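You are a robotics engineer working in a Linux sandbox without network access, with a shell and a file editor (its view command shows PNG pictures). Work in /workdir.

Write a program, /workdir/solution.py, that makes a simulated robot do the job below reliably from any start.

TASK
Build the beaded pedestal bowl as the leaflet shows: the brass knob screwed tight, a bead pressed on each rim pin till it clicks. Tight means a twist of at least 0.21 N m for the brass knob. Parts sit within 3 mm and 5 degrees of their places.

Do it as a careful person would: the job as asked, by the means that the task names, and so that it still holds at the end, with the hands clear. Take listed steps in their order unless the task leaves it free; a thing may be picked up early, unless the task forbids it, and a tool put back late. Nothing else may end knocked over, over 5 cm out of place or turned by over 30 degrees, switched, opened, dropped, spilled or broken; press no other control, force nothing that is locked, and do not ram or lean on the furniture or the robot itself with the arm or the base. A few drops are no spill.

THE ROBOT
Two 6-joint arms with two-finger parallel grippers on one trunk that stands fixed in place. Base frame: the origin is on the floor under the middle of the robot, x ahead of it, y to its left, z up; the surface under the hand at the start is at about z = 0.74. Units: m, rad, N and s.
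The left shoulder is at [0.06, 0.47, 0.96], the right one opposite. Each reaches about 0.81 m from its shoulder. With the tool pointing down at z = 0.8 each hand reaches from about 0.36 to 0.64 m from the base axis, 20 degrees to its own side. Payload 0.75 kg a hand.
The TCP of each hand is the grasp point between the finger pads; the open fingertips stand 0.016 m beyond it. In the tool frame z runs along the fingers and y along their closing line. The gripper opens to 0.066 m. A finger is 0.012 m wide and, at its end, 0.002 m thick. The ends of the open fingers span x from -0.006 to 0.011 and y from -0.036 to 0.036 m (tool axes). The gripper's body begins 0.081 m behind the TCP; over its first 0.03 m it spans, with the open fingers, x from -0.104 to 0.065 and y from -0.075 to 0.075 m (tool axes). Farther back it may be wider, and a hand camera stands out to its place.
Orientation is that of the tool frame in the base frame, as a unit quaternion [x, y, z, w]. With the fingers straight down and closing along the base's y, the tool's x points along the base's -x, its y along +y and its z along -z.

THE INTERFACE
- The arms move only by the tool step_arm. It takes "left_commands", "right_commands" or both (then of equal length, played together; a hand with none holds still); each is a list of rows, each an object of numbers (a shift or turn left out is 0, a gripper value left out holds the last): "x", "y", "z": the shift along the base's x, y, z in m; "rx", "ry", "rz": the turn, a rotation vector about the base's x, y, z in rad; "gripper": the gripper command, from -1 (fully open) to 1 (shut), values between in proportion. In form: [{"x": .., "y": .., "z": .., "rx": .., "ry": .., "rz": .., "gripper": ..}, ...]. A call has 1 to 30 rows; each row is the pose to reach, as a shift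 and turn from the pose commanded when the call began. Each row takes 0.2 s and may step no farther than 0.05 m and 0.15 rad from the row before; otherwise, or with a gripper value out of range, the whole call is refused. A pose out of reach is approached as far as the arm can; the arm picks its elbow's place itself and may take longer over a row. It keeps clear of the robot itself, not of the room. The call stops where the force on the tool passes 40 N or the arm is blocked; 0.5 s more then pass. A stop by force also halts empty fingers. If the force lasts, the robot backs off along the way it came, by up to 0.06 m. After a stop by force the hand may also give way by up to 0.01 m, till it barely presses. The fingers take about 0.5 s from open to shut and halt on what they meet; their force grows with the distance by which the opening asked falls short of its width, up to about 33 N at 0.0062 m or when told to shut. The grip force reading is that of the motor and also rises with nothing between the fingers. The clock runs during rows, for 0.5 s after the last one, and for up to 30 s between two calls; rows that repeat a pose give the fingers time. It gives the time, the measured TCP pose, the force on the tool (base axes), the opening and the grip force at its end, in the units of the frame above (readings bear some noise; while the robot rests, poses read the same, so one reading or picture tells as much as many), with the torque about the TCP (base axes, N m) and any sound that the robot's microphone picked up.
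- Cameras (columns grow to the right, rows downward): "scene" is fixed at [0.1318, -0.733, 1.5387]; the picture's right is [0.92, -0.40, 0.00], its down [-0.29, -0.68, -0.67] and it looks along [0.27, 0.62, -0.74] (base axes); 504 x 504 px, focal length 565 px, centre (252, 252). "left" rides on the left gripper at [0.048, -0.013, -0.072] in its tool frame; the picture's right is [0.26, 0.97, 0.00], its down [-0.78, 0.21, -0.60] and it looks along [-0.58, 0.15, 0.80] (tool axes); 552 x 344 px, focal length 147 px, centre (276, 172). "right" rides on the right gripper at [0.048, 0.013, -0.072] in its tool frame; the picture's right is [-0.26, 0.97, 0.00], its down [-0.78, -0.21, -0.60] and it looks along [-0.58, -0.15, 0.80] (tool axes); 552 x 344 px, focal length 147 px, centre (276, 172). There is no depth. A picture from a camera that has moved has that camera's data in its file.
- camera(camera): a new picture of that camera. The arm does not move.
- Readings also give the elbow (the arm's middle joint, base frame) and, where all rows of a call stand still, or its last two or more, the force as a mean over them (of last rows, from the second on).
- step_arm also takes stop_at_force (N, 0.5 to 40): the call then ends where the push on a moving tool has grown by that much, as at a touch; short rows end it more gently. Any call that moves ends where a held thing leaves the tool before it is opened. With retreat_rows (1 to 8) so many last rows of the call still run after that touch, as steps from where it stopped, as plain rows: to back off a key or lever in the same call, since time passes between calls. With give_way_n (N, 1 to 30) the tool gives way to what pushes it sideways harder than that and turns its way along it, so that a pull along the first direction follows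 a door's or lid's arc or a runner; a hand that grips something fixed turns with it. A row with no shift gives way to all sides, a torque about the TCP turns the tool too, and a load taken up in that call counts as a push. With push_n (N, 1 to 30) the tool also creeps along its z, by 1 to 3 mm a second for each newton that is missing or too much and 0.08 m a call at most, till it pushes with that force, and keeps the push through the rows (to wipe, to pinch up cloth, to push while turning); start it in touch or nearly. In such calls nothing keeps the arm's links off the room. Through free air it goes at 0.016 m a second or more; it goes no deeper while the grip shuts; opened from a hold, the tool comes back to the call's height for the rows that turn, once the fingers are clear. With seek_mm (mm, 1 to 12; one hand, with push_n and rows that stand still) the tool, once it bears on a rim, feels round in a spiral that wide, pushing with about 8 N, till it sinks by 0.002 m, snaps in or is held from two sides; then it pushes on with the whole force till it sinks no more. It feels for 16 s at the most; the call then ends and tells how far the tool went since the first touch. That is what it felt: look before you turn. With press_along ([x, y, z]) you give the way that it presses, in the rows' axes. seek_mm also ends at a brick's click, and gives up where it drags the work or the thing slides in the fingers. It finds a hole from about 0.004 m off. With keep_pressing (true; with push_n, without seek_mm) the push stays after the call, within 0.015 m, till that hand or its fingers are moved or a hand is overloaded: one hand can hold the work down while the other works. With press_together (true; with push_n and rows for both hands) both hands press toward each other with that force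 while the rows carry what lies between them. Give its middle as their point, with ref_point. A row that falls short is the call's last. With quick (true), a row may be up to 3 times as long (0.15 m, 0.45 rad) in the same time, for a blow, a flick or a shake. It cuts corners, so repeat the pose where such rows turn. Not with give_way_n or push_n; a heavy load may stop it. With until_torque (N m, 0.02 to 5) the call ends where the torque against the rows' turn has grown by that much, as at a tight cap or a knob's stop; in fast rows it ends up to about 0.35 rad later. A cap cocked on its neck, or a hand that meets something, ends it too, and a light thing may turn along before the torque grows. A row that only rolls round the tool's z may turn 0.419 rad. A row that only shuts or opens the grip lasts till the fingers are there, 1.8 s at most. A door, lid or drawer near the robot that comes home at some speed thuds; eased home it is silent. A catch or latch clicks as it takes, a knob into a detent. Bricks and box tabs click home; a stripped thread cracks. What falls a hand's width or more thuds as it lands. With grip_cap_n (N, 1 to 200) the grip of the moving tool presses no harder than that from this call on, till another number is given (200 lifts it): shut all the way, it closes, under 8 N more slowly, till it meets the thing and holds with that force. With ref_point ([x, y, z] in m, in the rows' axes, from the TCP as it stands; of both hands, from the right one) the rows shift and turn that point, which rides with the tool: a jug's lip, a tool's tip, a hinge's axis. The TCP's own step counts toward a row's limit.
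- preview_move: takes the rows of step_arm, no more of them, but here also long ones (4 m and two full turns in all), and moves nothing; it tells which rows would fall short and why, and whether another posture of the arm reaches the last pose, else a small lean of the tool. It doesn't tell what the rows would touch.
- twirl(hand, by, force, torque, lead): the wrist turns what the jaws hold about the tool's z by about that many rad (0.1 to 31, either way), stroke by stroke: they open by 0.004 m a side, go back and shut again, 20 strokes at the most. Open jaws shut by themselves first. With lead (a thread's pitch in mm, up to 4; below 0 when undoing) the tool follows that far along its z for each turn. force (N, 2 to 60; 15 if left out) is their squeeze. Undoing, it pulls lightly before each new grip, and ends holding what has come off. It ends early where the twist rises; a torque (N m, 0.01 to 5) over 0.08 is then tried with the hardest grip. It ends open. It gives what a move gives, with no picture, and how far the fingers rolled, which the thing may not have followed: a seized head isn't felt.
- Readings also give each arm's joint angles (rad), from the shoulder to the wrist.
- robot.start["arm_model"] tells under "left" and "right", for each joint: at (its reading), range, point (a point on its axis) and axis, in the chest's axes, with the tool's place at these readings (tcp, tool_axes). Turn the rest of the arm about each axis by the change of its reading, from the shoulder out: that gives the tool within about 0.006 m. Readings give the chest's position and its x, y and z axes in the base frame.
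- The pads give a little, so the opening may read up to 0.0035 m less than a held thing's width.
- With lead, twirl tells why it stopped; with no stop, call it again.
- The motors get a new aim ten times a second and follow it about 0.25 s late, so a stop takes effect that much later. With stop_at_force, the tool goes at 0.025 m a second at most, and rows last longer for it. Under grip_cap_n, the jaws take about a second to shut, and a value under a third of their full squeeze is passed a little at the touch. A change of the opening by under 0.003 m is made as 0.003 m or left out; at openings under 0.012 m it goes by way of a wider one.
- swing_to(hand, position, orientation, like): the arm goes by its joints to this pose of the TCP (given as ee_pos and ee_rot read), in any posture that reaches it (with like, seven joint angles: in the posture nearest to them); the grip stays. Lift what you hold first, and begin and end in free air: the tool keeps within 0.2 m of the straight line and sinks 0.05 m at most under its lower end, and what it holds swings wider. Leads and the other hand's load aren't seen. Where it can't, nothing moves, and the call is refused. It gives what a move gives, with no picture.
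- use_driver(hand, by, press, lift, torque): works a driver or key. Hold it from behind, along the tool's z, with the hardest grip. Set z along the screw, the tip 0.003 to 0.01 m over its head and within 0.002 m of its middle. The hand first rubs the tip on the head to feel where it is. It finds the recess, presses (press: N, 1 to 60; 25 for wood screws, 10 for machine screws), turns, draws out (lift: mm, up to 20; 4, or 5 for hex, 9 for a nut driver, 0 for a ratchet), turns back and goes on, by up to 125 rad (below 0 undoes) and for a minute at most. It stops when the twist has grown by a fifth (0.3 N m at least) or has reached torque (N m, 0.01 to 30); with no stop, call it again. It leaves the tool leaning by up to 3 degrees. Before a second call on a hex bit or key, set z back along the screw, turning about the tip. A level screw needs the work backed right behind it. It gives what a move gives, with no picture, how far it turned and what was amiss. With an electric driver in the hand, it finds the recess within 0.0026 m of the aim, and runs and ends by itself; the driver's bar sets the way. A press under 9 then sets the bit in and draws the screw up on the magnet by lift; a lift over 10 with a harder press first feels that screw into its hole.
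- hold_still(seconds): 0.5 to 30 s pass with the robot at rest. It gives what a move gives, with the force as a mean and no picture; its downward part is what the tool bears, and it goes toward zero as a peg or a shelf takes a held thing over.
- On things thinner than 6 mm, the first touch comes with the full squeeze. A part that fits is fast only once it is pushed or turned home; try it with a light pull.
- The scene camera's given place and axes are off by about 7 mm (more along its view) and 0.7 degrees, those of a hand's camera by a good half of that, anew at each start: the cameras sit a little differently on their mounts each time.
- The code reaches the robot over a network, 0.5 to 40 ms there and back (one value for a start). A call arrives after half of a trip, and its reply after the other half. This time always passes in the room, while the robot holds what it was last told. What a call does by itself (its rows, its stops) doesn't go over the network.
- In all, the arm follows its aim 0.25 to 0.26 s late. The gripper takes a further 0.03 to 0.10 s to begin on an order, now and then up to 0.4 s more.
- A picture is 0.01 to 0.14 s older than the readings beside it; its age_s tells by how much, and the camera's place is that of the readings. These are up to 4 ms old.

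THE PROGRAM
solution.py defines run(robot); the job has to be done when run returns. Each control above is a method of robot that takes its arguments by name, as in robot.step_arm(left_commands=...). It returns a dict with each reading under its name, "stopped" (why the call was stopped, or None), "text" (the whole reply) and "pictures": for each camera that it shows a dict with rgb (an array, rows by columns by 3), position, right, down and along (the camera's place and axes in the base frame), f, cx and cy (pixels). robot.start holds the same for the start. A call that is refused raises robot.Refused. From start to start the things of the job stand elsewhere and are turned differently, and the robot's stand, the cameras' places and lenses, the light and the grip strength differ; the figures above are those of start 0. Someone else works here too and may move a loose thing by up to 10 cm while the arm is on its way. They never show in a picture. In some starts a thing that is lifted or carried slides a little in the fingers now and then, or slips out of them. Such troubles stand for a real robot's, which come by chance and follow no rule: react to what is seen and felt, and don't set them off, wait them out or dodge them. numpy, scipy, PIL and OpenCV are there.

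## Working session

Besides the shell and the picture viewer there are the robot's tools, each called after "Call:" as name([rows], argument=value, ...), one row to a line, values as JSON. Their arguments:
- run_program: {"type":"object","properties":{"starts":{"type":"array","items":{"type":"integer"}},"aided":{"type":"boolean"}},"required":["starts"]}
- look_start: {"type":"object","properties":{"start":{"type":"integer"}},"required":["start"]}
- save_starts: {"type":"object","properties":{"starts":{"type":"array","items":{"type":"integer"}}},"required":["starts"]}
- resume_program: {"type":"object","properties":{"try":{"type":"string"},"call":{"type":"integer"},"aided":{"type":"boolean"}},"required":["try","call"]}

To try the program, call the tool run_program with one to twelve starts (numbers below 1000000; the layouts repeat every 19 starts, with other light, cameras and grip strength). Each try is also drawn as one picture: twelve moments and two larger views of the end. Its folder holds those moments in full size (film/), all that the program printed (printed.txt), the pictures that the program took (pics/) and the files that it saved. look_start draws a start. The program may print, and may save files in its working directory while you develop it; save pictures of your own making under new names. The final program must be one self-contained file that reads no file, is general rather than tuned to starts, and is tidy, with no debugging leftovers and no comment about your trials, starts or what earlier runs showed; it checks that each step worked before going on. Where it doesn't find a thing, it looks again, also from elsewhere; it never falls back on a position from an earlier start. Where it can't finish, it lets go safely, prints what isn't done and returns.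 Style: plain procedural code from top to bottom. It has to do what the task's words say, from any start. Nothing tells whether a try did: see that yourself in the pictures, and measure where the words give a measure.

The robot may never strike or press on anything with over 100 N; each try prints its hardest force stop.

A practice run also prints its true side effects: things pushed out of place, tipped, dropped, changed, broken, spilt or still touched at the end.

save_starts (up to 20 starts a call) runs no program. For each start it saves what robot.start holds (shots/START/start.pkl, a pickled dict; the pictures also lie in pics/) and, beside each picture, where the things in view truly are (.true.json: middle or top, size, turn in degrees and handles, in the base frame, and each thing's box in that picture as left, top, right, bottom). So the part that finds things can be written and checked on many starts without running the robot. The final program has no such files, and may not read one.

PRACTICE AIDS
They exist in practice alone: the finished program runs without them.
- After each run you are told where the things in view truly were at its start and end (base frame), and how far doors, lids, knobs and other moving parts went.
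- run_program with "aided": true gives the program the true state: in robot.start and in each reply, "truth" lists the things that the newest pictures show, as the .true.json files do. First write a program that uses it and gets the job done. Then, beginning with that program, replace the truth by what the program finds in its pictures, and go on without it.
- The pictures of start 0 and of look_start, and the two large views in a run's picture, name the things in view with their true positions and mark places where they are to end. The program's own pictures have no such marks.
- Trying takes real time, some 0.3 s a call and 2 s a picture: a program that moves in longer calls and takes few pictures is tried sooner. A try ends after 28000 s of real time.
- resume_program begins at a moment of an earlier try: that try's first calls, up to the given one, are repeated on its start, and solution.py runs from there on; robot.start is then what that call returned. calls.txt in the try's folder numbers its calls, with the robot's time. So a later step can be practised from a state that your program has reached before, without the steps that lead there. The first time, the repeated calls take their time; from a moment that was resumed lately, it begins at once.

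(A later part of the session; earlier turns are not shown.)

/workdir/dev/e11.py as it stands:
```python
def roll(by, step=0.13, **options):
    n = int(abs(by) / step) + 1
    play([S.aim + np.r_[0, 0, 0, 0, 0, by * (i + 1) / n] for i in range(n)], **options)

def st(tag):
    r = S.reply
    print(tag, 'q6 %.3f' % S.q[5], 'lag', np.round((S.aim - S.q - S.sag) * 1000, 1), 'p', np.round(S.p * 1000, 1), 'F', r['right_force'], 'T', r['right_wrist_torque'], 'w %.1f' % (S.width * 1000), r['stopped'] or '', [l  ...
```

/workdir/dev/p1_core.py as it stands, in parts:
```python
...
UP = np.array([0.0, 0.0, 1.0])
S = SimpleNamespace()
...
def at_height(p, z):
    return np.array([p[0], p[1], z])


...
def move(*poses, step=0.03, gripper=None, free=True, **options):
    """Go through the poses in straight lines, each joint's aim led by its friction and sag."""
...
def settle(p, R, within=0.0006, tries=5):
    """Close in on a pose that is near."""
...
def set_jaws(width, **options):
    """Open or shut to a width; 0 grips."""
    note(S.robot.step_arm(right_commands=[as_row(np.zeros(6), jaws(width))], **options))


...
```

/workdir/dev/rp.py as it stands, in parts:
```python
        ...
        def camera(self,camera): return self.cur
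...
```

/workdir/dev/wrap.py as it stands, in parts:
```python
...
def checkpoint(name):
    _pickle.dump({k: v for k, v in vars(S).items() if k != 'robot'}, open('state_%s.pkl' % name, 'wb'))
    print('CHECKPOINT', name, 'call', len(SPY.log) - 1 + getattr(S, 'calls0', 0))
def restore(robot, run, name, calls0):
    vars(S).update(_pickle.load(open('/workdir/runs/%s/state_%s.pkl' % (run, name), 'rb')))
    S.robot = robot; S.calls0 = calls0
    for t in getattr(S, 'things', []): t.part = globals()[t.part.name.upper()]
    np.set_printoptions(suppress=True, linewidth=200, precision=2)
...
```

```bash
cd /workdir; cat dev/p2_vision.py
```

```text
# ---------------------------------------------------------------- seeing the parts

def revolve(profile, n=96):
    a = np.arange(n) * 2 * np.pi / n
    return np.concatenate([np.c_[r * np.cos(a), r * np.sin(a), np.full(n, z)] for r, z in profile])


def ball_profile(r, half_axis, half_height):
    z = half_axis * np.sin(np.linspace(-1, 1, 21) * np.arcsin(half_height / half_axis))
    return np.c_[r * np.sqrt(1 - (z / half_axis) ** 2), z + half_height]


def shape(name, profile, blobs, solids, rings=(), **more):
    """A turned part; its frame is in the middle of its underside.

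    profile: (radius, height) of its hull; blobs: ellipsoids (radius, half height, height) like its outline;
    solids: cylinders (radius, from, to) that contain it; rings: further edges (radius, height, darker inside).
    """
    profile = np.array(profile, float)
    return SimpleNamespace(name=name, skin=revolve(profile), blobs=blobs, solids=solids, rings=rings,
                           radius=profile[:, 0].max(), height=profile[:, 1].max(), **more)


PLINTH = shape('plinth', [(0.06, 0.001), (0.06, 0.0175)], [(0.06, 0.001, 0.0175), (0.06, 0.001, 0.001)],
               [(0.06, 0.0, 0.018), (0.004, 0.018, 0.111)])
FOOT = shape('foot', [(0.049, 0.0), (0.049, 0.002), (0.022, 0.052)], [(0.049, 0.001, 0.001), (0.022, 0.001, 0.052)],
             [(0.049, 0.0, 0.008), (0.042, 0.0, 0.017), (0.033, 0.0, 0.028), (0.026, 0.0, 0.052)], [(0.0037, 0.052, False)],
             hold=0.045, pad=(0.002, 0.0, 0.011), width=0.045, pitches=(0, 15, -15, 30, -30), hole=0.049, seat=0.018)
COLLAR = shape('collar', ball_profile(0.02, 0.0135, 0.013), [(0.02, 0.0135, 0.013)], [(0.02, 0.0, 0.026)], [(0.0037, 0.0255, True)],
               hold=0.013, pad=(0.002, 0.0, 0.008), width=0.0378, pitches=(0, 15, -15, 30, -30), hole=0.0, seat=0.07)
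DISH = shape('dish', [(0.0852, 0.0522), (0.084, 0.0565)], [(0.085, 0.002, 0.054), (0.0735, 0.001, 0.056)],
             [(0.052, 0.0, 0.015), (0.068, 0.015, 0.035), (0.078, 0.035, 0.05), (0.086, 0.05, 0.072)],
             [(0.0735, 0.0558, False), (0.0035, 0.0055, False)], width=0.0066, hole=0.0, seat=0.096)
KNOB = shape('knob', [(0.014, 0.0), (0.014, 0.015), (0.012, 0.0175), (0.007, 0.0195), (0.001, 0.02)], [(0.0145, 0.0145, 0.009)],
             [(0.014, 0.0, 0.02)], hold=0.011, pad=(0.0, 0.0, 0.01), width=0.0268, pitches=(0,), hole=0.0, seat=0.101)
BEAD = shape('bead', ball_profile(0.011, 0.011, 0.01), [(0.011, 0.011, 0.01)], [(0.011, 0.0, 0.02)], [(0.0027, 0.019, True)],
             hold=0.01, pad=(0.003, 0.0, 0.0105), width=0.0205, pitches=(-18, 18, -30, 30))
ROD_TOP, RACK_TOP = 0.111, 0.01
PIN_RING, PIN_FOOT, PIN_TOP, PIN_RADIUS = 0.07925, 0.056, 0.071, 0.0024
PIN_ANGLES = np.arange(12) * np.pi / 6
FINGER = np.array([(x, y, z) for z, x0, x1, y1 in ((0.017, -0.003, 0.009, 0.003), (-0.03, -0.012, 0.021, 0.026),
                                                    (-0.05, -0.016, 0.028, 0.042), (-0.066, -0.03, 0.03, 0.042),
                                                    (-0.08, -0.06, 0.025, 0.042))
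                   for x in (x0, x1) for y in (0.0, y1)])


def project(view, points):
    q = (points - view.c) @ view.R
    return view.f * q[..., :2] / np.maximum(q[..., 2:], 1e-4) + [view.cx, view.cy]


def sample(image, uv):
    uv = np.clip(uv - 0.5, -50, 5000).astype(np.float32)
    return cv2.remap(image, uv[..., 0], uv[..., 1], cv2.INTER_LINEAR)


def blot(mask, view, points, margin):
    hull = cv2.convexHull(np.clip(project(view, points), -3000, 3000).astype(np.float32)).round().astype(np.int32)
    cv2.fillConvexPoly(mask, hull, 0)
    cv2.polylines(mask, [hull], True, 0, 2 * margin + 1)


def prepare(view):
    """Add the picture as numbers, and where it is clear of the fingers."""
    view.image = view.rgb.astype(np.float32)
    view.clear = np.zeros(view.rgb.shape[:2], np.float32)
    view.clear[2:-2, 2:-2] = 1
    for side in (-1, 1):
        blot(view.clear, view, view.tool[0] + ((FINGER + [0, view.width / 2, 0]) * [1, side, 1]) @ view.tool[1].T, 1)
    return view


def outline(view, part, p, R):
    """Points on the part's silhouette and rings, their outward normals in the picture, and their kind."""
    skin = p + part.skin @ R.T
    uv = project(view, skin)
    a = np.arange(72) * np.pi / 36
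    normal = np.c_[np.cos(a), np.sin(a)]
    index = (uv @ normal.T).argmax(0)
    keep = np.unique(index, return_index=True)[1]
    points, normals, kinds = [skin[index[keep]]], [normal[keep]], [np.zeros(len(keep), int)]
    for r, z, dark in part.rings:
        ring = p + revolve([(r, z)], 60 if r > 0.01 else 16) @ R.T
        uv = project(view, ring)
        along = np.roll(uv, 1, 0) - np.roll(uv, -1, 0)
        n = np.c_[along[:, 1], -along[:, 0]] / np.maximum(np.hypot(*along.T), 1e-6)[:, None]
        points.append(ring)
        normals.append(n * np.sign(((uv - uv.mean(0)) * n).sum()))
        kinds.append(np.full(len(ring), 2 if dark else 1))
    return np.concatenate(points), np.concatenate(normals), np.concatenate(kinds)


def peak(score):
    """Place (in samples, between them) and height of each row's maximum."""
    k = np.clip(score.argmax(1), 1, score.shape[1] - 2)
    a, b, c = (score[np.arange(len(k)), k + i] for i in (-1, 0, 1))
    return k + np.clip(0.5 * (a - c) / np.minimum(a - 2 * b + c, -1e-6), -1, 1), np.where((b >= a) & (b >= c), b, 0)


def edge_offsets(view, uv, normal, kind, reach):
    """How far along its normal the picture's edge lies from each point, and how plain it is (0 to 1)."""
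    t = np.arange(-reach - 1, reach + 1.01, 0.5)
    line = uv[:, None] + t[None, :, None] * normal[:, None]
    side = np.c_[-normal[:, 1], normal[:, 0]][:, None] * 0.6
    colour = (sample(view.image, line - side) + sample(view.image, line + side)) / 2
    rise = colour[:, 4:] - colour[:, :-4]
    bright = rise.mean(2)
    strength = abs(bright) + 1.5 * np.linalg.norm(rise - bright[..., None], axis=2)
    strength = np.where(kind[:, None] == 2, np.maximum(bright, 0), strength)
    place, height = peak(strength * (1 - 0.3 * (t[2:-2] / reach) ** 2))
    offset = t[2] + 0.5 * place
    seen = sample(view.clear, uv[:, None] + (offset[:, None] + [-1.5, 1.5])[..., None] * normal[:, None]).min(1) > 0.99
    return offset, np.clip((height - 5) / 20, 0, 1), seen


def pin_points(p, R, z):
    return p + np.c_[PIN_RING * np.cos(PIN_ANGLES), PIN_RING * np.sin(PIN_ANGLES), np.full(12, z)] @ R.T


def pin_offsets(view, p, R, reach, skip):
    """The same for the sides of the pins, as yellow stripes on the dark dish."""
    base, top = pin_points(p, R, PIN_FOOT), pin_points(p, R, PIN_TOP)
    out = []
    for k in range(12):
        a, b = project(view, np.array([base[k], top[k]]))
        if k in skip or (base[k] - view.c) @ view.R[:, 2] < 0.02:
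            continue
        middle = (base[k] + top[k]) / 2
        n = np.array([b[1] - a[1], a[0] - b[0]]) / max(length(b - a), 1e-6)
        across = np.cross(R[:, 2], middle - view.c)
        half = abs((project(view, middle + PIN_RADIUS * across / max(length(across), 1e-9)) - project(view, middle)) @ n)
        t = np.arange(-reach, reach + 0.01, 0.5)
        for share in (0.15, 0.5, 0.85):
            point = base[k] + share * (top[k] - base[k])
            line = project(view, point) + (t[None] + (half * np.array([-0.6, 0, 0.6, -1, 1]) + [0, 0, 0, -2, 2])[:, None])[..., None] * n
            colour = sample(view.image, line)
            yellow = (colour[..., 0] + colour[..., 1] - 2 * colour[..., 2]) / (colour.sum(2) + 60)
            place, height = peak((yellow[:3].mean(0) - yellow[3:].max(0))[None])
            seen = sample(view.clear, line).min() > 0.99
            out.append((point, n, t[0] + 0.5 * place[0], np.clip((height[0] - 0.04) / 0.12, 0, 1), seen))
    return [np.array(column) for column in zip(*out)]


def fit_part(views, part, p0, R0, spread, axes=np.eye(3), reaches=(6, 4, 3, 2, 2), skip=()):
    """Fit a part's pose to pictures. spread: how far off its place (3, along the axes) and turn (3) may be."""
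    p, R, swell = p0.copy(), R0.copy(), 0.0
    prior = np.diag(1 / np.r_[spread, 0.4] ** 2)
    prior[:3, :3] = axes @ prior[:3, :3] @ axes.T
    for reach in reaches:
        rows, misses, weights, kinds = [], [], [], []
        for view in views:
            points, normal, kind = outline(view, part, p, R)
            offset, quality, seen = edge_offsets(view, project(view, points), normal, kind, reach)
            found = [points, normal, offset, quality, seen, kind]
            pins = pin_offsets(view, p, R, reach, skip) if part is DISH else []
            if pins:
                found = [np.concatenate(pair) for pair in zip(found, pins + [np.full(len(pins[0]), 3)])]
            seen = found[4] & ((found[0] - view.c) @ view.R[:, 2] > 0.02)
            points, normal, offset, quality, _, kind = (column[seen] for column in found)
            q = (points - view.c) @ view.R
            pull = np.c_[normal, -(normal * q[:, :2]).sum(1) / q[:, 2]] * (view.f / q[:, 2:]) @ view.R.T
            rows.append(np.c_[pull, np.cross(points - p, pull), kind == 0])
            misses.append(offset - swell * (kind == 0))
            weights.append(quality)
            kinds.append(kind)
        J, miss, quality, kind = (np.concatenate(column) for column in (rows, misses, weights, kinds))
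        step = np.zeros(7)
        for soft in (reach, reach / 2, max(reach / 4, 0.7), max(reach / 4, 0.7)):
            w = quality / (1 + ((miss - J @ step) / soft) ** 2) ** 2 / 0.7 ** 2
            H = (J * w[:, None]).T @ J + prior
            step = np.linalg.solve(H, J.T @ (w * miss) - prior @ np.r_[gap(p, R, p0, R0), swell])
        p, R, swell = p + step[:3], turn(step[3:6]) @ R, swell + step[6]
    agree = (abs(miss - J @ step) < 0.9) & (quality > 0.25)
    share = [agree[kind == k].mean() if (kind == k).sum() >= 6 else np.nan for k in range(4)]
    return SimpleNamespace(p=p, R=R, swell=swell, outline=share[0], ring=np.fmax(share[1], share[2]), pins=share[3],
                           count=int(agree.sum()), doubt=np.sqrt(np.diag(np.linalg.inv(H))))


def edge_field(view):
    """The picture's edges as vectors of twice their direction, of length up to 1; the grid's lines are left out."""
    if not hasattr(view, 'edges'):
        plain = np.log(cv2.morphologyEx(view.rgb, cv2.MORPH_OPEN, np.ones((3, 3), np.uint8)).astype(np.float32) + 25)
        bright = plain.mean(2, keepdims=True)
        soft = cv2.GaussianBlur(np.concatenate([bright, 2.5 * (plain - bright)], 2), (0, 0), 1.4)
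        gx, gy = cv2.Sobel(soft, -1, 1, 0) / 8, cv2.Sobel(soft, -1, 0, 1) / 8
        scale = view.clear / ((gx * gx + gy * gy).sum(2) + 0.02 ** 2)
        view.edges = np.dstack([(gx * gx - gy * gy).sum(2) * scale, 2 * (gx * gy).sum(2) * scale, view.clear])
    return view.edges


def blob_votes(view, centres, radius, half):
    """For ellipsoids at these places: how well edges follow their outlines, and what share of them is in sight."""
    size = np.float32([radius, radius, half])
    eye = (view.c - centres).astype(np.float32) / size
    far = np.linalg.norm(eye, axis=1, keepdims=True).clip(1.01)
    side = np.cross(UP.astype(np.float32), eye + np.float32(1e-5))
    side /= np.linalg.norm(side, axis=1, keepdims=True)
    rim = np.sqrt(1 - 1 / far ** 2)
    frame = np.stack([side * rim, np.cross(eye / far, side) * rim, eye / far ** 2 - eye], 1) * size @ view.R.astype(np.float32)
    a = np.arange(24) * np.pi / 12
    x, y, z = (frame[..., i] @ np.float32([np.cos(a), np.sin(a), np.ones(24)]) for i in range(3))
    u, v = (np.float32(view.f) * w / np.maximum(z, 1e-3) for w in (x, y))
    du, dv = np.roll(u, 1, 1) - np.roll(u, -1, 1), np.roll(v, 1, 1) - np.roll(v, -1, 1)
    edge = sample(edge_field(view), np.stack([u + np.float32(view.cx), v + np.float32(view.cy)], -1))
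    span = du * du + dv * dv + 1e-6
    seen = edge[..., 2] * (z > 0.03) * np.clip(np.sqrt(span) / 4, 0, 1)
    return ((edge[..., 0] * (dv * dv - du * du) - 2 * edge[..., 1] * du * dv) / span * seen).mean(1), seen.mean(1)


def likely_places(views, part, middle, half, z, most):
    """The places in a rectangle where the part's outline shows best in the pictures."""
    step = 0.003
    x, y = (np.arange(m - h, m + h + step, step) for m, h in zip(middle, half))
    places = np.stack(np.meshgrid(x, y, [z], indexing='ij'), -1).reshape(-1, 3)
    votes, seen = np.zeros(len(places)), np.zeros(len(places))
    for view in views:
        for radius, half_height, height in part.blobs:
            for first in range(0, len(places), 20000):
                rows = slice(first, first + 20000)
                more = blob_votes(view, places[rows] + height * UP, radius, half_height)
                votes[rows], seen[rows] = votes[rows] + more[0], seen[rows] + more[1]
    score, out = votes / (seen + 0.7 * len(part.blobs)), []
    for _ in range(most):
        best = score.argmax()
        out.append((places[best], score[best]))
        score[np.linalg.norm(places - places[best], axis=1) < max(part.radius, 0.012)] = -1
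    return out
```

```bash
cd /workdir; cat dev/p3_plan.py dev/p4_job.py dev/wrap.py dev/e11.py dev/e12.py dev/build.sh dev/rp.py dev/lv.py
```

```text
# ---------------------------------------------------------------- planning

def lattice(x, y, z, step=0.015):
    return np.stack(np.meshgrid(*(np.linspace(a, b, int((b - a) / step) + 2) for a, b in (x, y, z))), -1).reshape(-1, 3)


HAND = np.concatenate([lattice((-0.022, 0.022), (-0.075, 0.075), (-0.107, -0.081)), lattice((0.03, 0.065), (-0.005, 0.035), (-0.1, -0.068)),
                       lattice((-0.13, -0.04), (-0.038, 0.038), (-0.152, -0.103)), lattice((-0.04, 0.04), (-0.04, 0.04), (-0.24, -0.107), 0.025)])
JAW = np.concatenate([lattice((x - half, x + half), (0.0, thick), (z, z))[::2] for z, x, half, thick in (
    (0.016, 0.003, 0.0055, 0.003), (0.008, 0.003, 0.007, 0.005), (0.0, 0.002, 0.009, 0.009), (-0.01, 0.001, 0.012, 0.013), (-0.02, 0.0, 0.015, 0.018),
    (-0.035, 0.0, 0.021, 0.025), (-0.052, 0.0, 0.027, 0.031), (-0.066, 0.0, 0.025, 0.031))])


def thing(part, p, R=np.eye(3)):
    S.things.append(SimpleNamespace(part=part, p=p, R=R, placed=False))
    return S.things[-1]


def clearance(poses, width, but=()):
    """The least distance of the hand from the things on the table, over some poses."""
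    hand = np.concatenate([HAND] + [(JAW + [0, width / 2, 0]) * [1, side, 1] for side in (-1, 1)])
    x, y, r, low, high = np.array([(*t.p[:2], r, t.p[2] + low, t.p[2] + high) for t in S.things if not any(t is b for b in but)
                                   for r, low, high in t.part.solids]).T
    least = 1.0
    for p, R in poses:
        px, py, pz = (p + hand @ R.T).T[..., None]
        least = min(least, np.maximum(np.hypot(px - x, py - y) - r, np.maximum(pz - high, low - pz)).min())
    return least


def strain(p, R):
    """How awkward a pose is for the arm: 0 at ease, 1 and more out of reach."""
    toward = heading(p - WRIST * R[:, 2])
    q = joints_for(true_tool, p, R, np.array([toward, 0.3, 1.5, 0.0, 1.2, wrap(toward - lean_and_yaw(R)[1])]))
    if length(gap(p, R, *true_tool(q)[:2])) > 0.001:
        return 2.0
    return max(0.0, (q[1] - 0.9) / 0.27, (1.0 - q[2]) / 0.65, (q[2] - 2.3) / 0.5, (abs(q[3]) - 0.5) / 0.8,
               (0.7 - q[4]) / 0.45, (q[4] - 1.8) / 0.3, (abs(wrap(q[5])) - 2.6) / 0.35)


def backed(p, R, z):
    """The pose drawn back along the fingers to a height."""
    return p + R[:, 2] * max(z - p[2], 0.0) / R[2, 2], R


def safe_height():
    """Where the TCP passes over everything, with what it holds."""
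    top = max(t.p[2] + high for t in S.things if t is not S.carried for _, _, high in t.part.solids)
    return top + 0.02 + (max(S.p[2] - held()[0][2], 0.016) if S.carried else 0.016)


def travel(p, R, opening=None):
    """Draw back, cross above everything and come in along the fingers. The jaws change only once the hand is clear."""
    z = safe_height()
    if S.p[2] < z - 0.005:
        move(backed(S.p, S.R, z))
    move(backed(p, R, z), (p, R), gripper=None if opening is None else jaws(opening))


def held():
    """The pose of what the hand holds."""
    return S.p + S.R @ S.held[0], S.R @ S.held[1]


def tool_for(p, R, height=0.0):
    """The tool's pose, near the attitude R, that sets the held part upright with that height of its axis at p."""
    R = turn(least_turn(R @ S.held[1][:, 2], UP)) @ R
    return p - height * UP - R @ S.held[0], R


def opening_for(part):
    return 0.03 if part is DISH else min(part.width + 0.016, OPENING)


def grip_pose(item, R):
    """The TCP's place for a grip with this attitude."""
    if item.part is DISH:
        inward = at_height(R[:, 2], 0.0) / length(R[:2, 2])
        return item.p - 0.0785 * inward + 0.055 * UP + 0.012 * R[:, 2]
    return item.p + item.part.hold * item.R[:, 2] - R @ item.part.pad


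def grip_choices(item):
    """Attitudes for a grip, each with its cost. The dish is taken by its wall, between two pins."""
    part, toward = item.part, heading(item.p)
    if part is DISH:
        sides = PIN_ANGLES + np.pi / 12 + np.arctan2(item.R[1, 0], item.R[0, 0])
        return [(attitude(side - hand * np.pi / 2, 0.0, hand * np.radians(33)), abs(wrap(side - toward)) + 0.2 * (hand < 0))
                for side in sides for hand in (1, -1) if abs(wrap(side - toward)) < 1.7]
    liked = {'bead': -2.4, 'knob': 2.4}.get(part.name, 0.0)
    return [(attitude(toward + off, np.radians(pitch)), 0.2 * abs(off - liked) + 0.6 * rank)
            for rank, pitch in enumerate(part.pitches) for off in np.radians(np.arange(-165, 166, 15))]


def plan_grip(item):
    """The best attitude that is within reach and clear of the other things, or None."""
    part, best, least = item.part, None, np.inf
    for R, cost in sorted(grip_choices(item), key=lambda choice: choice[1]):
        if cost > least:
            break
        p = grip_pose(item, R)
        effort = strain(p, R)
        if part in (FOOT, COLLAR, DISH):
            effort = max(effort, strain(p - item.p + at_height(S.plinth.p, ROD_TOP + 0.01), R))
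        room = clearance([backed(p, R, p[2] + up) for up in np.arange(0, 0.17, 0.02)], opening_for(part), [item])
        cost += effort + 60 * max(0.015 - room, 0.0)
        if effort < 1 and room > 0.002 and cost < least:
            best, least = R, cost
    return best


# ---------------------------------------------------------------- finding

LEVELS = np.array([0.0, RACK_TOP, -0.006])   # mat, rack, table


def convincing(fit, least=0.6):
    return fit.outline > least and not np.fmax(fit.ring, fit.pins) < 0.5 and fit.count >= 10 and abs(fit.swell) < 0.7


def find_all(views, part, middle, half, heights, most):
    """Fits of the part wherever it shows in a rectangle, the plainest first."""
    fits = []
    for z in heights:
        for p, score in likely_places(views, part, middle, half, z, most + 3):
            if score > 0.25:
                turns = np.arange(4) * np.pi / 24 if part is DISH else [0.0]
                spread = [0.004, 0.004, 0.002, 1e-4, 1e-4, 0.05 if part is DISH else 1e-4]
                fits.append(max((fit_part(views, part, p, turn(a * UP), spread) for a in turns), key=lambda fit: fit.count))
    found = []
    for fit in sorted(fits, key=lambda fit: -fit.outline):
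        if convincing(fit) and all(length(fit.p - other.p) > 1.5 * part.radius for other in found):
            fit.p = at_height(fit.p, LEVELS[abs(LEVELS - fit.p[2]).argmin()])
            found.append(fit)
    return found[:most]


def take_stock(views):
    for part in (PLINTH, FOOT, COLLAR, DISH, KNOB, BEAD):
        for fit in find_all(views, part, (0.0, 0.0), MAT_HALF + 0.05, [RACK_TOP if part is BEAD else 0.0], 12 if part is BEAD else 1):
            thing(part, fit.p, fit.R)
    S.plinth = loose(PLINTH)[0]
    S.plinth.placed = True


def loose(part):
    return [t for t in S.things if t.part is part and not t.placed]


def confirm(item, view):
    """Is the thing still where it was? If so, its place is brought up to date."""
    fit = fit_part([view], item.part, item.p, item.R, [0.003, 0.003, 0.0002, 1e-4, 1e-4, 0.02 if item.part is DISH else 1e-4])
    if convincing(fit, 0.55):
        item.p, item.R = at_height(fit.p, item.p[2]), fit.R
    return convincing(fit, 0.55)


def find_again(item):
    views = []
    for yaw in (-0.9, 0.0, 0.9):
        R = attitude(heading(item.p) + yaw, 0.1)
        travel(at_height(item.p, safe_height()) + 0.06 * R[:, 0], R, OPENING)
        views.append(look(learn=True))
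    for fit in find_all(views, item.part, item.p[:2], (0.13, 0.13), [0.0], 1):
        item.p, item.R = fit.p, fit.R
        return
    raise Trouble('the %s was not found' % item.part.name)


def see_held(view):
    """Measure how the part sits in the hand."""
    part, (p, R) = S.carried.part, held()
    if part is DISH:
        starts = [turn(S.R[:, 0] * tilt) for tilt in (0.0, -0.08, 0.08)]
        fit = max((fit_part([view], part, S.p + T @ (p - S.p), T @ R, [0.003] * 3 + [0.05] * 3) for T in starts), key=lambda fit: fit.count)
    else:
        fit = fit_part([view], part, p, R, [0.0015, 0.0005, 0.0012] + [0.01 if part is KNOB else 0.04] * 2 + [1e-4], S.R)
    if convincing(fit, 0.5):
        S.held = S.R.T @ (fit.p - S.p), S.R.T @ fit.R
    return convincing(fit, 0.5)


# ---------------------------------------------------------------- handling

def fetch(item):
    """Pick a thing up; it is looked at again until the moment that the jaws shut."""
    part = item.part
    for _ in range(6):
        R = plan_grip(item)
        if R is None:
            raise Trouble('there is no way to grip the ' + part.name)
        travel(grip_pose(item, R) - 0.04 * R[:, 2], R, opening_for(part))
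        if confirm(item, look(learn=True)):
            move((grip_pose(item, R), R), step=0.012)
            if confirm(item, look()):
                settle(grip_pose(item, R), R, 0.001)
                set_jaws(0.0)
                if abs(S.width - part.width) < 0.003:
                    S.carried, S.held, S.loaded = item, (S.R.T @ (item.p - S.p), S.R.T @ item.R), True
                    if part is not DISH:
                        S.held[0][1] = -part.hold * S.held[1][1, 2]
                    move((S.p + 0.025 * UP, R), step=0.012)
                    see_held(look())
                    return
                set_jaws(opening_for(part))
        find_again(item)
    raise Trouble('the %s could not be picked up' % part.name)


def let_go():
    item = S.carried
    item.p, item.R = held()
    set_jaws(opening_for(item.part))
    S.carried, S.loaded = None, False


def lower_onto_rod(R):
    """Bring the held part's hole down over the end of the rod."""
    part = S.carried.part
    travel(*tool_for(at_height(S.plinth.p, ROD_TOP + 0.015), R))
    see_held(look())
    for attempt in range(8):
        aside = 0.0012 * (attempt > 1) * np.array([np.cos(2.4 * attempt), np.sin(2.4 * attempt), 0.0])
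        tip = at_height(S.plinth.p, ROD_TOP) + aside
        move(tool_for(tip + 0.005 * UP, R, part.hole), step=0.008)
        see_held(look())
        settle(*tool_for(tip + 0.003 * UP, R, part.hole), 0.0005)
        goal = tool_for(tip - 0.005 * UP, R, part.hole)
        move(goal, step=0.002, free=False)
        if S.p[2] < goal[0][2] + 0.0025:
            return
    raise Trouble('the %s would not go onto the rod' % part.name)


def stack(item):
    fetch(item)
    R = S.R
    lower_onto_rod(R)
    p, R = tool_for(at_height(S.plinth.p, item.part.seat), R)
    if S.p[2] > p[2] + 0.008:
        move((p + 0.006 * UP, R), step=0.005, free=False)
    move((p - 0.002 * UP, R), step=0.002, free=False)
    let_go()
    item.p, item.placed = at_height(S.plinth.p, item.part.seat), True


def run(robot):
    begin(robot)
    S.things, S.carried = [], None
    park_left_arm()
    find_mat()
    take_stock(survey())
    for part in (FOOT, COLLAR, DISH):
        stack(loose(part)[0])
    checkpoint('dish')
    fetch(loose(KNOB)[0])
    lower_onto_rod(S.R)
    checkpoint('knob')


# ---- development wrapper (not part of the final program) ----
import pickle as _pickle, time as _time, traceback as _tb
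_inner_run = run
class _Spy:
    def __init__(self, robot):
        self._r = robot; self.Refused = robot.Refused; self.start = robot.start
        self.log = [dict(call='start', args={}, reply=self._plain(robot.start))]
    def _plain(self, r):
        d = {k: v for k, v in r.items() if k != 'pictures'}
        d['pictures'] = {c: dict(p) for c, p in r.get('pictures', {}).items()}
        return d
    def __getattr__(self, name):
        f = getattr(self._r, name)
        def call(**kw):
            try:
                r = f(**kw)
            except self._r.Refused as e:
                self.log.append(dict(call=name, args=kw, refused=str(e))); raise
            self.log.append(dict(call=name, args=kw, reply=self._plain(r)))
            return r
        return call
def run(robot):
    global SPY
    SPY = _Spy(robot)
    try:
        _inner_run(SPY)
    except Exception:
        print(_tb.format_exc())
    finally:
        _pickle.dump(SPY.log, open('log.pkl', 'wb'))

def checkpoint(name):
    _pickle.dump({k: v for k, v in vars(S).items() if k != 'robot'}, open('state_%s.pkl' % name, 'wb'))
    print('CHECKPOINT', name, 'call', len(SPY.log) - 1 + getattr(S, 'calls0', 0))
def restore(robot, run, name, calls0):
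    vars(S).update(_pickle.load(open('/workdir/runs/%s/state_%s.pkl' % (run, name), 'rb')))
    S.robot = robot; S.calls0 = calls0
    for t in getattr(S, 'things', []): t.part = globals()[t.part.name.upper()]
    np.set_printoptions(suppress=True, linewidth=200, precision=2)
def say(tag, p=None, R=None):
    r = S.reply
    print(tag, 'p', np.round(S.p * 1000, 1), '' if p is None else 'miss ' + str(np.round(gap(S.p, S.R, p, R) * 1000, 1)), 'w %.1f' % (S.width * 1000), 'F', r['right_force'], 'bend', np.round(S.bend * 1000, 1), r['stopped'] or '', r.get('sound', ''), '#%d' % (len(SPY.log) - 1))
def tell(tag, f):
    print(tag, 'p', np.round(f.p * 1000, 1), 'rot', np.round(np.degrees(turn_of(f.R)), 1), 'swell %.2f out %.2f ring %.2f pins %.2f n %d' % (f.swell, f.outline, f.ring, f.pins, f.count), 'doubt', np.round(f.doubt[:6] * 1000, 1))

np.set_printoptions(suppress=True, linewidth=200, precision=2)
def _n(): return '#%d' % (len(SPY.log) - 1)
def _trace(name, show):
    if name not in globals(): return
    f = globals()[name]
    def g(*a, **k):
        r = f(*a, **k)
        print(name, show(r, *a, **k), _n())
        return r
    globals()[name] = g
_fit = fit_part; _last = [None]
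def fit_part(*a, **k):
    _last[0] = _fit(*a, **k); return _last[0]
def _lf():
    f = _last[0]; return 'p %s tilt %s sw %.2f out %.2f ring %.2f pins %.2f n %d' % (np.round(f.p * 1000, 1), np.round(np.degrees(f.R[:2, 2]), 1), f.swell, f.outline, f.ring, f.pins, f.count)
def _arm(): return 'tcp %s w %.1f F %s %s' % (np.round(S.p * 1000, 1), S.width * 1000, S.reply['right_force'], S.reply['stopped'] or '')
_trace('confirm', lambda r, item, *a, **k: '%s %s %s' % (item.part.name, r, _lf()))
_trace('see_held', lambda r, *a, **k: '%s held %s %s' % (r, np.round(S.held[0] * 1000, 1), _lf()))
_trace('plan_grip', lambda r, item, *a, **k: '%s %s' % (item.part.name, None if r is None else 'lean %s yaw %.0f' % (np.round(np.degrees(lean_and_yaw(r)[0][:2])), np.degrees(lean_and_yaw(r)[1]))))
_trace('settle', lambda r, p, R, *a, **k: 'miss %s %s' % (np.round(gap(S.p, S.R, p, R) * 1000, 1), _arm()))
_trace('take_stock', lambda r, *a: ' '.join('%s%s' % (t.part.name, np.round(t.p * 1000).astype(int)) for t in S.things))
_trace('find_again', lambda r, item, *a, **k: '%s %s' % (item.part.name, np.round(item.p * 1000, 1)))
_trace('lower_onto_rod', lambda r, *a, **k: _arm())
_trace('let_go', lambda r, *a, **k: _arm())

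def roll(by, step=0.13, **options):
    n = int(abs(by) / step) + 1
    play([S.aim + np.r_[0, 0, 0, 0, 0, by * (i + 1) / n] for i in range(n)], **options)

def st(tag):
    r = S.reply
    print(tag, 'q6 %.3f' % S.q[5], 'lag', np.round((S.aim - S.q - S.sag) * 1000, 1), 'p', np.round(S.p * 1000, 1), 'F', r['right_force'], 'T', r['right_wrist_torque'], 'w %.1f' % (S.width * 1000), r['stopped'] or '', [l for l in r['text'].split('\n') if 'sound' in l])
def run(robot):
    restore(robot, '013_start6', 'knob', 117)
    t, Rt = S.p.copy(), S.R.copy(); st('start')
    for k in range(1, 5):
        move((t - 0.002 * k * UP, Rt), step=0.002, free=False); st('down')
        if S.reply['right_force'][2] > 5: break
    for stroke in range(5):
        while S.q[5] < 2.0:
            roll(0.8, until_torque=0.15); st('turn')
            if S.reply['stopped'] or abs(S.reply['right_wrist_torque'][2]) > 0.15: break
        else:
            see_held(look()); set_jaws(0.04); roll(-2.4 - S.q[5]); st('back'); set_jaws(0)
            continue
        break
    checkpoint('snug')
    for k in range(12):
        roll(0.03); st('tight')
        if abs(S.reply['right_wrist_torque'][2]) > 0.4: break
    look(); robot.camera(camera='scene')
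    set_jaws(0.04); st('open')
#!/bin/bash
# build.sh [extra files]: dev build with wrapper
cd /workdir; cat dev/p[1-9]_*.py "$@" dev/wrap.py > solution.py; python -m py_compile solution.py
"""Offline replay: rebuild calibrated views from a log."""
import sys, glob; sys.path.insert(0,'/workdir/dev')
from view import load, sheet, pickle, topview
for _f in sorted(glob.glob('/workdir/dev/p[1-9]_*.py')): exec(compile(open(_f).read(),_f,'exec'))
np.set_printoptions(linewidth=200,suppress=True,precision=2)
def views_of(run, learn=lambda i,n,w: n<13 or w>0.05):
    L=load(run)
    class Fake:
        start=L[0]['reply']
        def camera(self,camera): return self.cur
    F=Fake(); begin(F); out={}
    for i,e in enumerate(L[1:],1):
        if 'reply' not in e: continue
        if e['call']!='camera':
            if 'right_ee_pos' in e['reply']: note(e['reply'])
        elif e['args']['camera']=='right':
            F.cur=e['reply']
            if not S.fixes:
                pic=F.cur['pictures']['right']; fix=grid_pose(pic,*camera_on(S.p,S.R),(0.008,0.08)); sh=np.arange(-6,7)
                if fix is None: continue
                v=cell_votes(pic,fix.c,fix.R,sh); a,b=np.unravel_index(v.argmax(),v.shape); fix.c[:2]+=PITCH*sh[[a,b]]
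                S.fixes.append((S.q,fix,np.diag(1/np.array([0.001]*3+[0.003]*3)**2))); calibrate()
            out[i]=look(learn(i,len(out),S.width))
    return out
def draw(view,items,size=400,gain=1.3,full=False):
    """items: (part,p,R)"""
    pts=[]
    for part,p,R in items:
        pts.append(outline(view,part,p,R)[0])
        if part is DISH: pts+= [pin_points(p,R,z) for z in (PIN_FOOT,PIN_TOP)]
    uv=project(view,np.concatenate(pts)) if pts else np.zeros((0,2))
    if full: s=size/552; o=np.zeros(2); sz=(size,int(344*s))
    else:
        w=np.clip(uv,0,[552,344]); lo,hi=w.min(0),w.max(0); s=size/max((hi-lo).max()*1.3,20); o=(lo+hi)/2-size/2/s; sz=(size,size)
    M=np.array([[s,0,-s*(o[0]-.5)-.5],[0,s,-s*(o[1]-.5)-.5]])
    im=(255*(view.rgb/255.)**(1/gain)).astype(np.uint8); im=cv2.warpAffine(im,M,sz,flags=cv2.INTER_CUBIC)
    m=cv2.warpAffine(view.clear,M,sz)>0.5; e=m^(cv2.erode(m.astype(np.uint8),np.ones((3,3),np.uint8))>0); im[e]=(255,0,255)
    for u in (uv-o)*s:
        if abs(u).max()<5000: cv2.circle(im,(int(u[0]),int(u[1])),1,(255,0,0),-1)
    return im
TRUE=dict(plinth=(.05,0,0),foot=(-.085,.125,0),collar=(-.1,.03,0),knob=(-.1,-.05,0),dish=(.05,.255,0))
import sys; from view import *
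def pics(run,cam=None,lo=0,hi=10**9):
    L=load(run); return [(i,p) for i,e in enumerate(L) if e['call']=='camera' and lo<=i<=hi for c,p in e['reply']['pictures'].items() if cam in (None,c)]
def lab(i,im):
    im=im.copy(); cv2.putText(im,str(i),(4,16),0,0.6,(255,0,0),2); return im
if __name__=='__main__':
    run=sys.argv[1]; want=[int(a) for a in sys.argv[2].split(',')]; P=pics(run)
    sel=[min(P,key=lambda x:abs(x[0]-w)) for w in want]
    g=float(sys.argv[4]) if len(sys.argv)>4 else 1.3
    def prep(p):
        im=p['rgb']
        if im.shape[0]==504: im=cv2.resize(im[80:394],(552,344))
        return (255*(im/255.)**(1/g)).astype(np.uint8)
    sheet([lab(i,prep(p)) for i,p in sel],int(sys.argv[3]) if len(sys.argv)>3 else 3,'a.png')
```

```bash
cd /workdir; cat runs/014_start6/printed.txt | cut -c1-200 | head -70; cat shots/6/pics/*scene*.true.json | head -c 1500
```

```text
start q6 -2.246 lag [-2.6  8.4 15.1 -2.9 -9.   2.1] p [ 49.9   0.9 126. ] F [1.2, 1.2, 0.7] T [-0.06, 0.14, -0.02] w 26.9  []
down q6 -2.246 lag [-2.6 14.5 10.  -2.9 -7.7  2.1] p [ 49.7   0.7 125.1] F [1.7, 1.2, 8.5] T [-0.02, 0.18, 0.02] w 26.9  []
turn q6 -1.450 lag [-3.3 13.1 11.9 -2.8 -7.8  6. ] p [ 49.9   1.2 124.9] F [-2.2, -1.9, 3.6] T [0.07, 0.18, 0.02] w 26.9  []
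turn q6 -0.653 lag [-3.6 13.1 11.8 -1.1 -6.   8.7] p [ 50.3   1.3 124.9] F [-0.9, -0.9, 2.3] T [0.04, 0.27, 0.01] w 26.9  []
turn q6 0.150 lag [-2.6 12.8 11.7 -1.  -5.1  6. ] p [ 50.7   0.9 124.7] F [1.6, 1.0, 4.1] T [0.1, 0.24, 0.0] w 26.9  []
turn q6 0.948 lag [-2.1 12.3 11.7 -0.7 -4.7  7.8] p [ 50.9   0.6 124.5] F [-0.3, 0.1, 5.2] T [0.24, -0.02, 0.0] w 26.9  []
turn q6 1.754 lag [-2.3 12.1 11.8  1.  -7.6  1.8] p [ 50.5   0.1 124.4] F [-5.4, -4.3, 3.3] T [0.29, -0.18, 0.05] w 26.9  []
turn q6 2.550 lag [-2.3 12.6 10.1 -0.8 -7.6  5.9] p [ 49.9   0.1 124.2] F [-4.6, -3.7, 4.8] T [0.14, -0.2, 0.05] w 26.9  []
see_held True held [ 0.4 -0.3 20.9] p [ 49.5   0.3 103.3] tilt [0.8 0.3] sw -0.21 out 1.00 ring nan pins nan n 39 #8
back q6 -2.389 lag [-2.2  6.6  8.5  3.  -4.6 -7.3] p [ 50.1  -0.7 120.7] F [0.4, 0.1, 1.0] T [-0.09, 0.09, -0.02] w 39.8  []
turn q6 -1.604 lag [-4.   6.2  8.3  0.7 -0.7  7.7] p [ 49.8   0.8 120.4] F [-3.4, -2.6, -0.5] T [0.33, -0.21, 0.03] w 26.9  []
turn q6 -0.803 lag [-3.3  6.1  8.4 -0.9 -0.5  6.7] p [ 50.    0.8 120.4] F [-3.0, -3.4, -0.1] T [0.19, -0.16, 0.03] w 26.9  []
turn q6 0.002 lag [-2.9  6.   8.3  0.8 -0.4  1.8] p [ 50.3   0.3 120.3] F [3.5, 2.6, 2.2] T [0.09, 0.29, 0.02] w 26.9  []
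turn q6 0.794 lag [-2.1  5.8  7.7 -1.3  0.9  9.5] p [ 50.4   0.3 120. ] F [2.0, 0.8, 1.9] T [0.26, 0.05, -0.03] w 26.9  []
turn q6 1.604 lag [-2.4  5.8  7.5  0.8  0.8 -0.5] p [ 50.4  -0.  120. ] F [0.8, 1.5, 2.6] T [0.2, -0.06, 0.04] w 26.9  []
turn q6 2.402 lag [-2.5  5.9  6.6  0.7 -0.4  1.8] p [ 49.9  -0.2 119.8] F [1.2, 1.6, 2.4] T [0.13, 0.11, 0.01] w 26.9  []
see_held True held [-1.3 -0.5 19.3] p [ 49.   -1.7 100.5] tilt [1.  0.5] sw 0.32 out 1.00 ring nan pins nan n 34 #19
back q6 -2.402 lag [-2.1  5.1  4.9  1.1 -6.  -4.6] p [ 48.7  -1.4 118.9] F [-2.6, -2.2, -0.7] T [-0.02, -0.11, 0.03] w 39.8  []
turn q6 -1.613 lag [-3.9  2.9  8.2  0.5 -4.6  6.4] p [ 48.9   0.1 118.7] F [-1.2, -0.6, 0.0] T [0.23, -0.06, 0.01] w 26.9  []
turn q6 -0.813 lag [-1.9  2.8  8.2 -1.  -4.6  6.5] p [ 49.5  -0.5 118.7] F [-1.5, -1.2, 0.0] T [0.14, 0.0, 0.02] w 26.9  []
turn q6 -0.010 lag [ 1.   2.1  9.4 -1.3 -5.   3.8] p [ 50.6  -1.5 118.7] F [1.1, -0.3, 0.3] T [0.28, 0.1, 0.01] w 26.7  []
turn q6 0.787 lag [ 1.8  3.2  6.5  1.1 -2.6  6.6] p [ 50.9  -2.4 118.4] F [5.6, 4.5, 5.3] T [0.09, 0.31, 0.04] w 26.7  []
turn q6 1.581 lag [ 2.8  3.2  6.4  0.6 -4.4 12.6] p [ 50.8  -3.  118.4] F [2.0, 0.4, 5.4] T [0.11, -0.06, 0.05] w 26.9  []
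turn q6 2.391 lag [ 1.1  4.1  4.8  3.  -7.6  2.7] p [ 49.7  -3.3 118.4] F [-2.7, -3.5, 0.1] T [0.15, -0.04, 0.01] w 26.9  []
see_held True held [-0.5 -0.6 18.5] p [ 48.7  -4.2 100. ] tilt [1.4 0.9] sw 0.39 out 1.00 ring nan pins nan n 35 #30
back q6 -2.393 lag [-0.5  4.2  4.4  0.9 -6.  -2.5] p [ 49.1  -2.1 118.4] F [-4.5, -4.9, -0.8] T [0.03, -0.15, 0.01] w 39.7  []
turn q6 -1.607 lag [-0.5  4.2  4.3  0.8 -3.1 11.4] p [ 49.5  -1.8 118.3] F [1.2, 0.8, 2.8] T [-0.07, 0.1, 0.07] w 26.9  []
turn q6 -0.808 lag [-0.4  3.1  5.7  0.6 -3.  12.4] p [ 49.9  -1.6 118.1] F [-1.8, -1.5, -0.5] T [0.07, -0.19, 0.07] w 26.9  []
turn q6 0.002 lag [ 0.9  3.1  6.  -1.2 -3.   2.6] p [ 50.2  -1.8 118.2] F [-3.8, -3.4, 0.0] T [0.26, -0.06, 0.03] w 26.9  []
turn q6 0.789 lag [ 2.7  3.1  5.5 -3.1 -2.5 15.6] p [ 50.4  -2.3 118.1] F [-1.9, -1.6, 0.3] T [0.18, -0.24, 0.08] w 26.9  []
turn q6 1.599 lag [ 0.8  2.6  4.9  2.7 -2.6  5.6] p [ 50.3  -2.7 117.7] F [0.1, -1.1, 1.0] T [0.29, -0.25, 0.05] w 26.9  []
turn q6 2.395 lag [ 0.6  3.   3.2  2.7 -2.5  9.6] p [ 49.8  -2.8 117.4] F [1.0, -0.1, 1.9] T [0.02, 0.02, 0.07] w 26.9  []
see_held True held [-0.7 -0.4 18. ] p [49.  -3.9 99.5] tilt [1.3 0.8] sw 0.21 out 1.00 ring nan pins nan n 34 #41
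back q6 -2.395 lag [-1.1  3.4  2.8  0.6 -1.1 -2.5] p [ 49.1  -1.6 117.5] F [-2.7, -2.0, -0.9] T [0.06, -0.17, 0.03] w 39.8  []
turn q6 -1.609 lag [-1.   2.7  4.6  0.3 -2.9 11.5] p [ 49.3  -1.5 117.6] F [1.0, 1.2, 0.1] T [-0.05, 0.06, 0.08] w 26.9  []
turn q6 -0.808 lag [ 0.7  2.6  4.4 -1.4 -1.1 10.6] p [ 50.   -1.8 117.5] F [-0.4, 0.4, 0.6] T [0.01, -0.16, 0.03] w 26.9  []
turn q6 -0.005 lag [ 1.4  2.4  4.5 -1.  -1.   7.8] p [ 50.3  -2.1 117.4] F [-2.6, -1.9, 0.1] T [0.09, -0.16, 0.06] w 26.9  []
turn q6 0.798 lag [ 1.8  2.2  4.4 -0.7 -0.8  4.6] p [ 50.4  -2.4 117.3] F [-2.8, -2.9, -0.6] T [0.32, -0.11, 0.02] w 26.9  []
turn q6 1.592 lag [ 1.6  2.5  3.   0.9 -0.6 10.5] p [ 50.2  -2.8 117.1] F [0.1, -0.6, 0.7] T [0.31, -0.37, 0.06] w 26.9  []
turn q6 2.393 lag [ 1.5  2.4  3.   0.9 -2.5  9.4] p [ 49.8  -3.  117. ] F [-0.7, -1.9, 0.4] T [0.04, -0.04, 0.06] w 26.9  []
see_held True held [-0.5 -0.4 17.8] p [49.  -3.8 99.3] tilt [1.5 0.7] sw 0.14 out 1.00 ring nan pins nan n 34 #52
back q6 -2.398 lag [-0.7  2.5  4.3  0.9 -5.1 -1.4] p [ 49.   -2.1 117.4] F [-4.8, -4.2, -1.2] T [0.08, -0.16, 0.0] w 39.8  []
CHECKPOINT snug call 173
tight q6 -2.379 lag [-0.4  3.1  3.4  0.7 -4.4  9.5] p [ 49.   -2.2 117.5] F [0.6, 1.5, 2.4] T [-0.02, 0.13, 0.04] w 27.0  []
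tight q6 -2.344 lag [-0.8  3.1  3.4  2.5 -4.5  4.2] p [ 49.1  -2.3 117.5] F [-0.1, 0.2, 0.8] T [0.21, 0.14, 0.01] w 27.0  []
tight q6 -2.320 lag [-1.   3.   3.   2.5 -2.8 10.5] p [ 49.2  -2.1 117.4] F [1.0, -0.6, 1.5] T [-0.04, 0.12, 0.06] w 27.0  []
tight q6 -2.290 lag [-0.8  3.   3.   2.4 -2.9 10.2] p [ 49.2  -2.2 117.3] F [1.2, -0.9, 1.0] T [0.0, 0.12, 0.06] w 27.0  []
tight q6 -2.260 lag [-0.7  3.1  3.1  1.  -2.6 10.8] p [ 49.2  -2.  117.4] F [0.9, 0.6, 2.8] T [0.03, 0.1, 0.07] w 27.0  []
tight q6 -2.229 lag [-0.5  3.   3.1  0.6 -2.7  9.4] p [ 49.1  -2.  117.4] F [1.4, -0.3, 0.7] T [-0.11, 0.17, 0.05] w 27.0  []
tight q6 -2.192 lag [-1.1  3.   3.1  2.6 -2.8  2.6] p [ 49.2  -2.1 117.4] F [-0.1, 0.4, 0.3] T [0.2, 0.13, 0.01] w 27.0  []
tight q6 -2.166 lag [-0.6  3.   3.1  0.9 -2.8  6.5] p [ 49.1  -2.  117.4] F [-1.1, -0.4, -0.2] T [-0.14, 0.09, 0.07] w 27.0  []
tight q6 -2.136 lag [-0.7  3.   3.1  0.8 -2.7  6.4] p [ 49.1  -2.  117.4] F [0.1, -0.7, -0.4] T [-0.11, 0.07, 0.05] w 27.0  []
tight q6 -2.103 lag [-0.7  2.5  4.9  0.8 -5.6  3.5] p [ 49.   -2.  117.6] F [-5.1, -6.1, 0.6] T [0.35, -0.14, 0.04] w 27.0  []
tight q6 -2.075 lag [-0.7  1.3  5.8  0.8 -5.   5.4] p [ 49.3  -1.8 117.3] F [1.6, 0.5, 1.2] T [-0.06, 0.15, 0.06] w 27.0  []
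tight q6 -2.046 lag [-0.8  1.6  5.3  0.7 -4.8  6.5] p [ 49.2  -1.8 117.3] F [1.1, 1.1, 1.4] T [-0.04, 0.11, 0.03] w 27.0  []
open q6 -2.039 lag [-0.9  1.4  5.2  0.8 -0.8 -0.7] p [ 49.7  -1.3 117.1] F [2.4, 2.1, 0.3] T [-0.15, 0.06, 0.02] w 40.0  []
{"time_s": 0.0, "things": [{"name": "marble plinth", "centre": [0.453, -0.147, 0.801], "size": [0.12, 0.12, 0.111], "yaw": -90.0, "tilt": 0, "foot_top_z": [0.746, 0.857], "box": [265, 255, 340, 337]}, {"name": "flared foot", "centre": [0.318, -0.022, 0.772], "size": [0.098, 0.098, 0.052], "yaw": -90.0, "tilt": 0, "foot_top_z": [0.746, 0.798], "box": [323, 333, 398, 396]}, {"name": "wooden collar", "centre": [0.303, -0.117, 0.759], "size": [0.04, 0.04, 0.026], "yaw": -90.0, "tilt": 0, "foot_top_z": [0.746, 0.772], "box": [376, 329, 404, 350]}, {"name": "fluted dish", "centre": [0.453, 0.108, 0.781], "size": [0.17, 0.17, 0.071], "yaw": -90.0, "tilt": 0, "foot_top_z": [0.746, 0.817], "box": [153, 320, 294, 416]}, {"name": "brass knob", "centre": [0.303, -0.197, 0.756], "size": [0.028, 0.028, 0.02], "yaw": -90.0, "tilt": 0, "foot_top_z": [0.746, 0.766], "box": [393, 313, 412, 330]}, {"name": "rim bead", "centre": [0.313, -0.287, 0.766], "size": [0.022, 0.022, 0.02], "yaw": -90.0, "tilt": 0, "foot_top_z": [0.756, 0.776], "box": [403, 287, 416, 300]}, {"name": "rim bead", "centre": [0.313, -0.339, 0.766], "size": [0.022, 0.022, 0.02], "yaw": -90.0, "tilt": 0, "foot_top_z": [0.756, 0.776], "box": [409, 277, 422, 290]}, {"name": "rim bead", "centre": [0.313, -0.391, 0.766], "size": [0.022, 0.022, 0.02], "yaw": -90.0, "tilt": 0, "foot_top_z": [0.756, 0.776], "box": [415, 268, 428, 280]}, {"name": "rim bead", "centre": [0.313, -0.443, 0.766], "size": [0.022, 0.022, 0.02], "yaw": -90.0,
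```

```bash
cd /workdir/dev; python lv.py 014_start6 8,19,30,41,52,69 3; ls ../runs/014_start6 ../runs/014_start6/film; ls ../pics 2>/dev/null | head
```

```text
../runs/014_start6:
calls.txt
film
film.png
log.pkl
pics
printed.txt
solution.py
state_snug.pkl

../runs/014_start6/film:
00_0s.png
01_20s.png
02_49s.png
03_66s.png
04_83s.png
05_101s.png
06_114s.png
07_141s.png
08_173s.png
09_208s.png
10_246s.png
11_265s.png
a.png
b.png
leaf.png
sheet0.png
sheet12.png
sheet18.png
sheet6.png
```

View /workdir/pics/a.png

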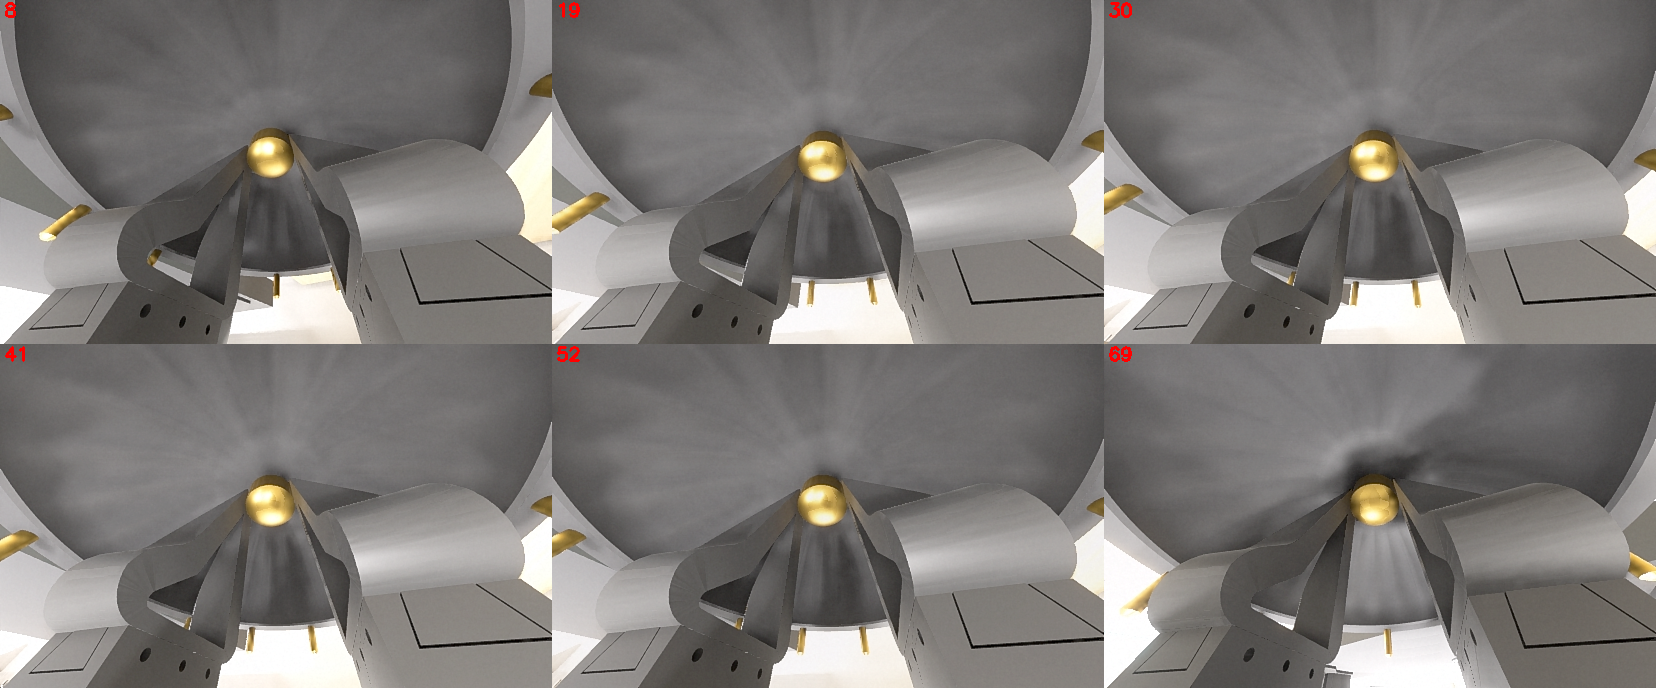

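```bash
cd /workdir; cat > dev/e13.py <<'EOF'
def truth(tag):
    r = S.robot.camera(camera='scene')
    print('   ', tag, ' | '.join('%s %s y%s t%s' % (t['name'].split()[-1], np.round(np.array(t['centre']) * 1000).astype(int), t['yaw'], t['tilt']) for t in r['truth'] if 'bead' not in t['name'] and 'board' not in t['name']))
def run(robot):
    restore(robot, '013_start6', 'knob', 117)
    t, Rt = S.p.copy(), S.R.copy(); st('start'); truth('start')
    move((t - 0.002 * UP, Rt), step=0.002, free=False); st('down')
    for stroke in range(4):
        for k in range(4):
            roll(1.1); st('turn'); truth('')
        set_jaws(0.04); 
        move((at_height(S.plinth.p, 0.124), S.R)); roll(-2.2 - S.q[5]); settle(at_height(S.plinth.p, 0.123), S.R); st('back'); set_jaws(0)
        checkpoint('k%d' % stroke)
EOF
dev/build.sh dev/e11.py dev/e13.py
```

```text
(no output)
```

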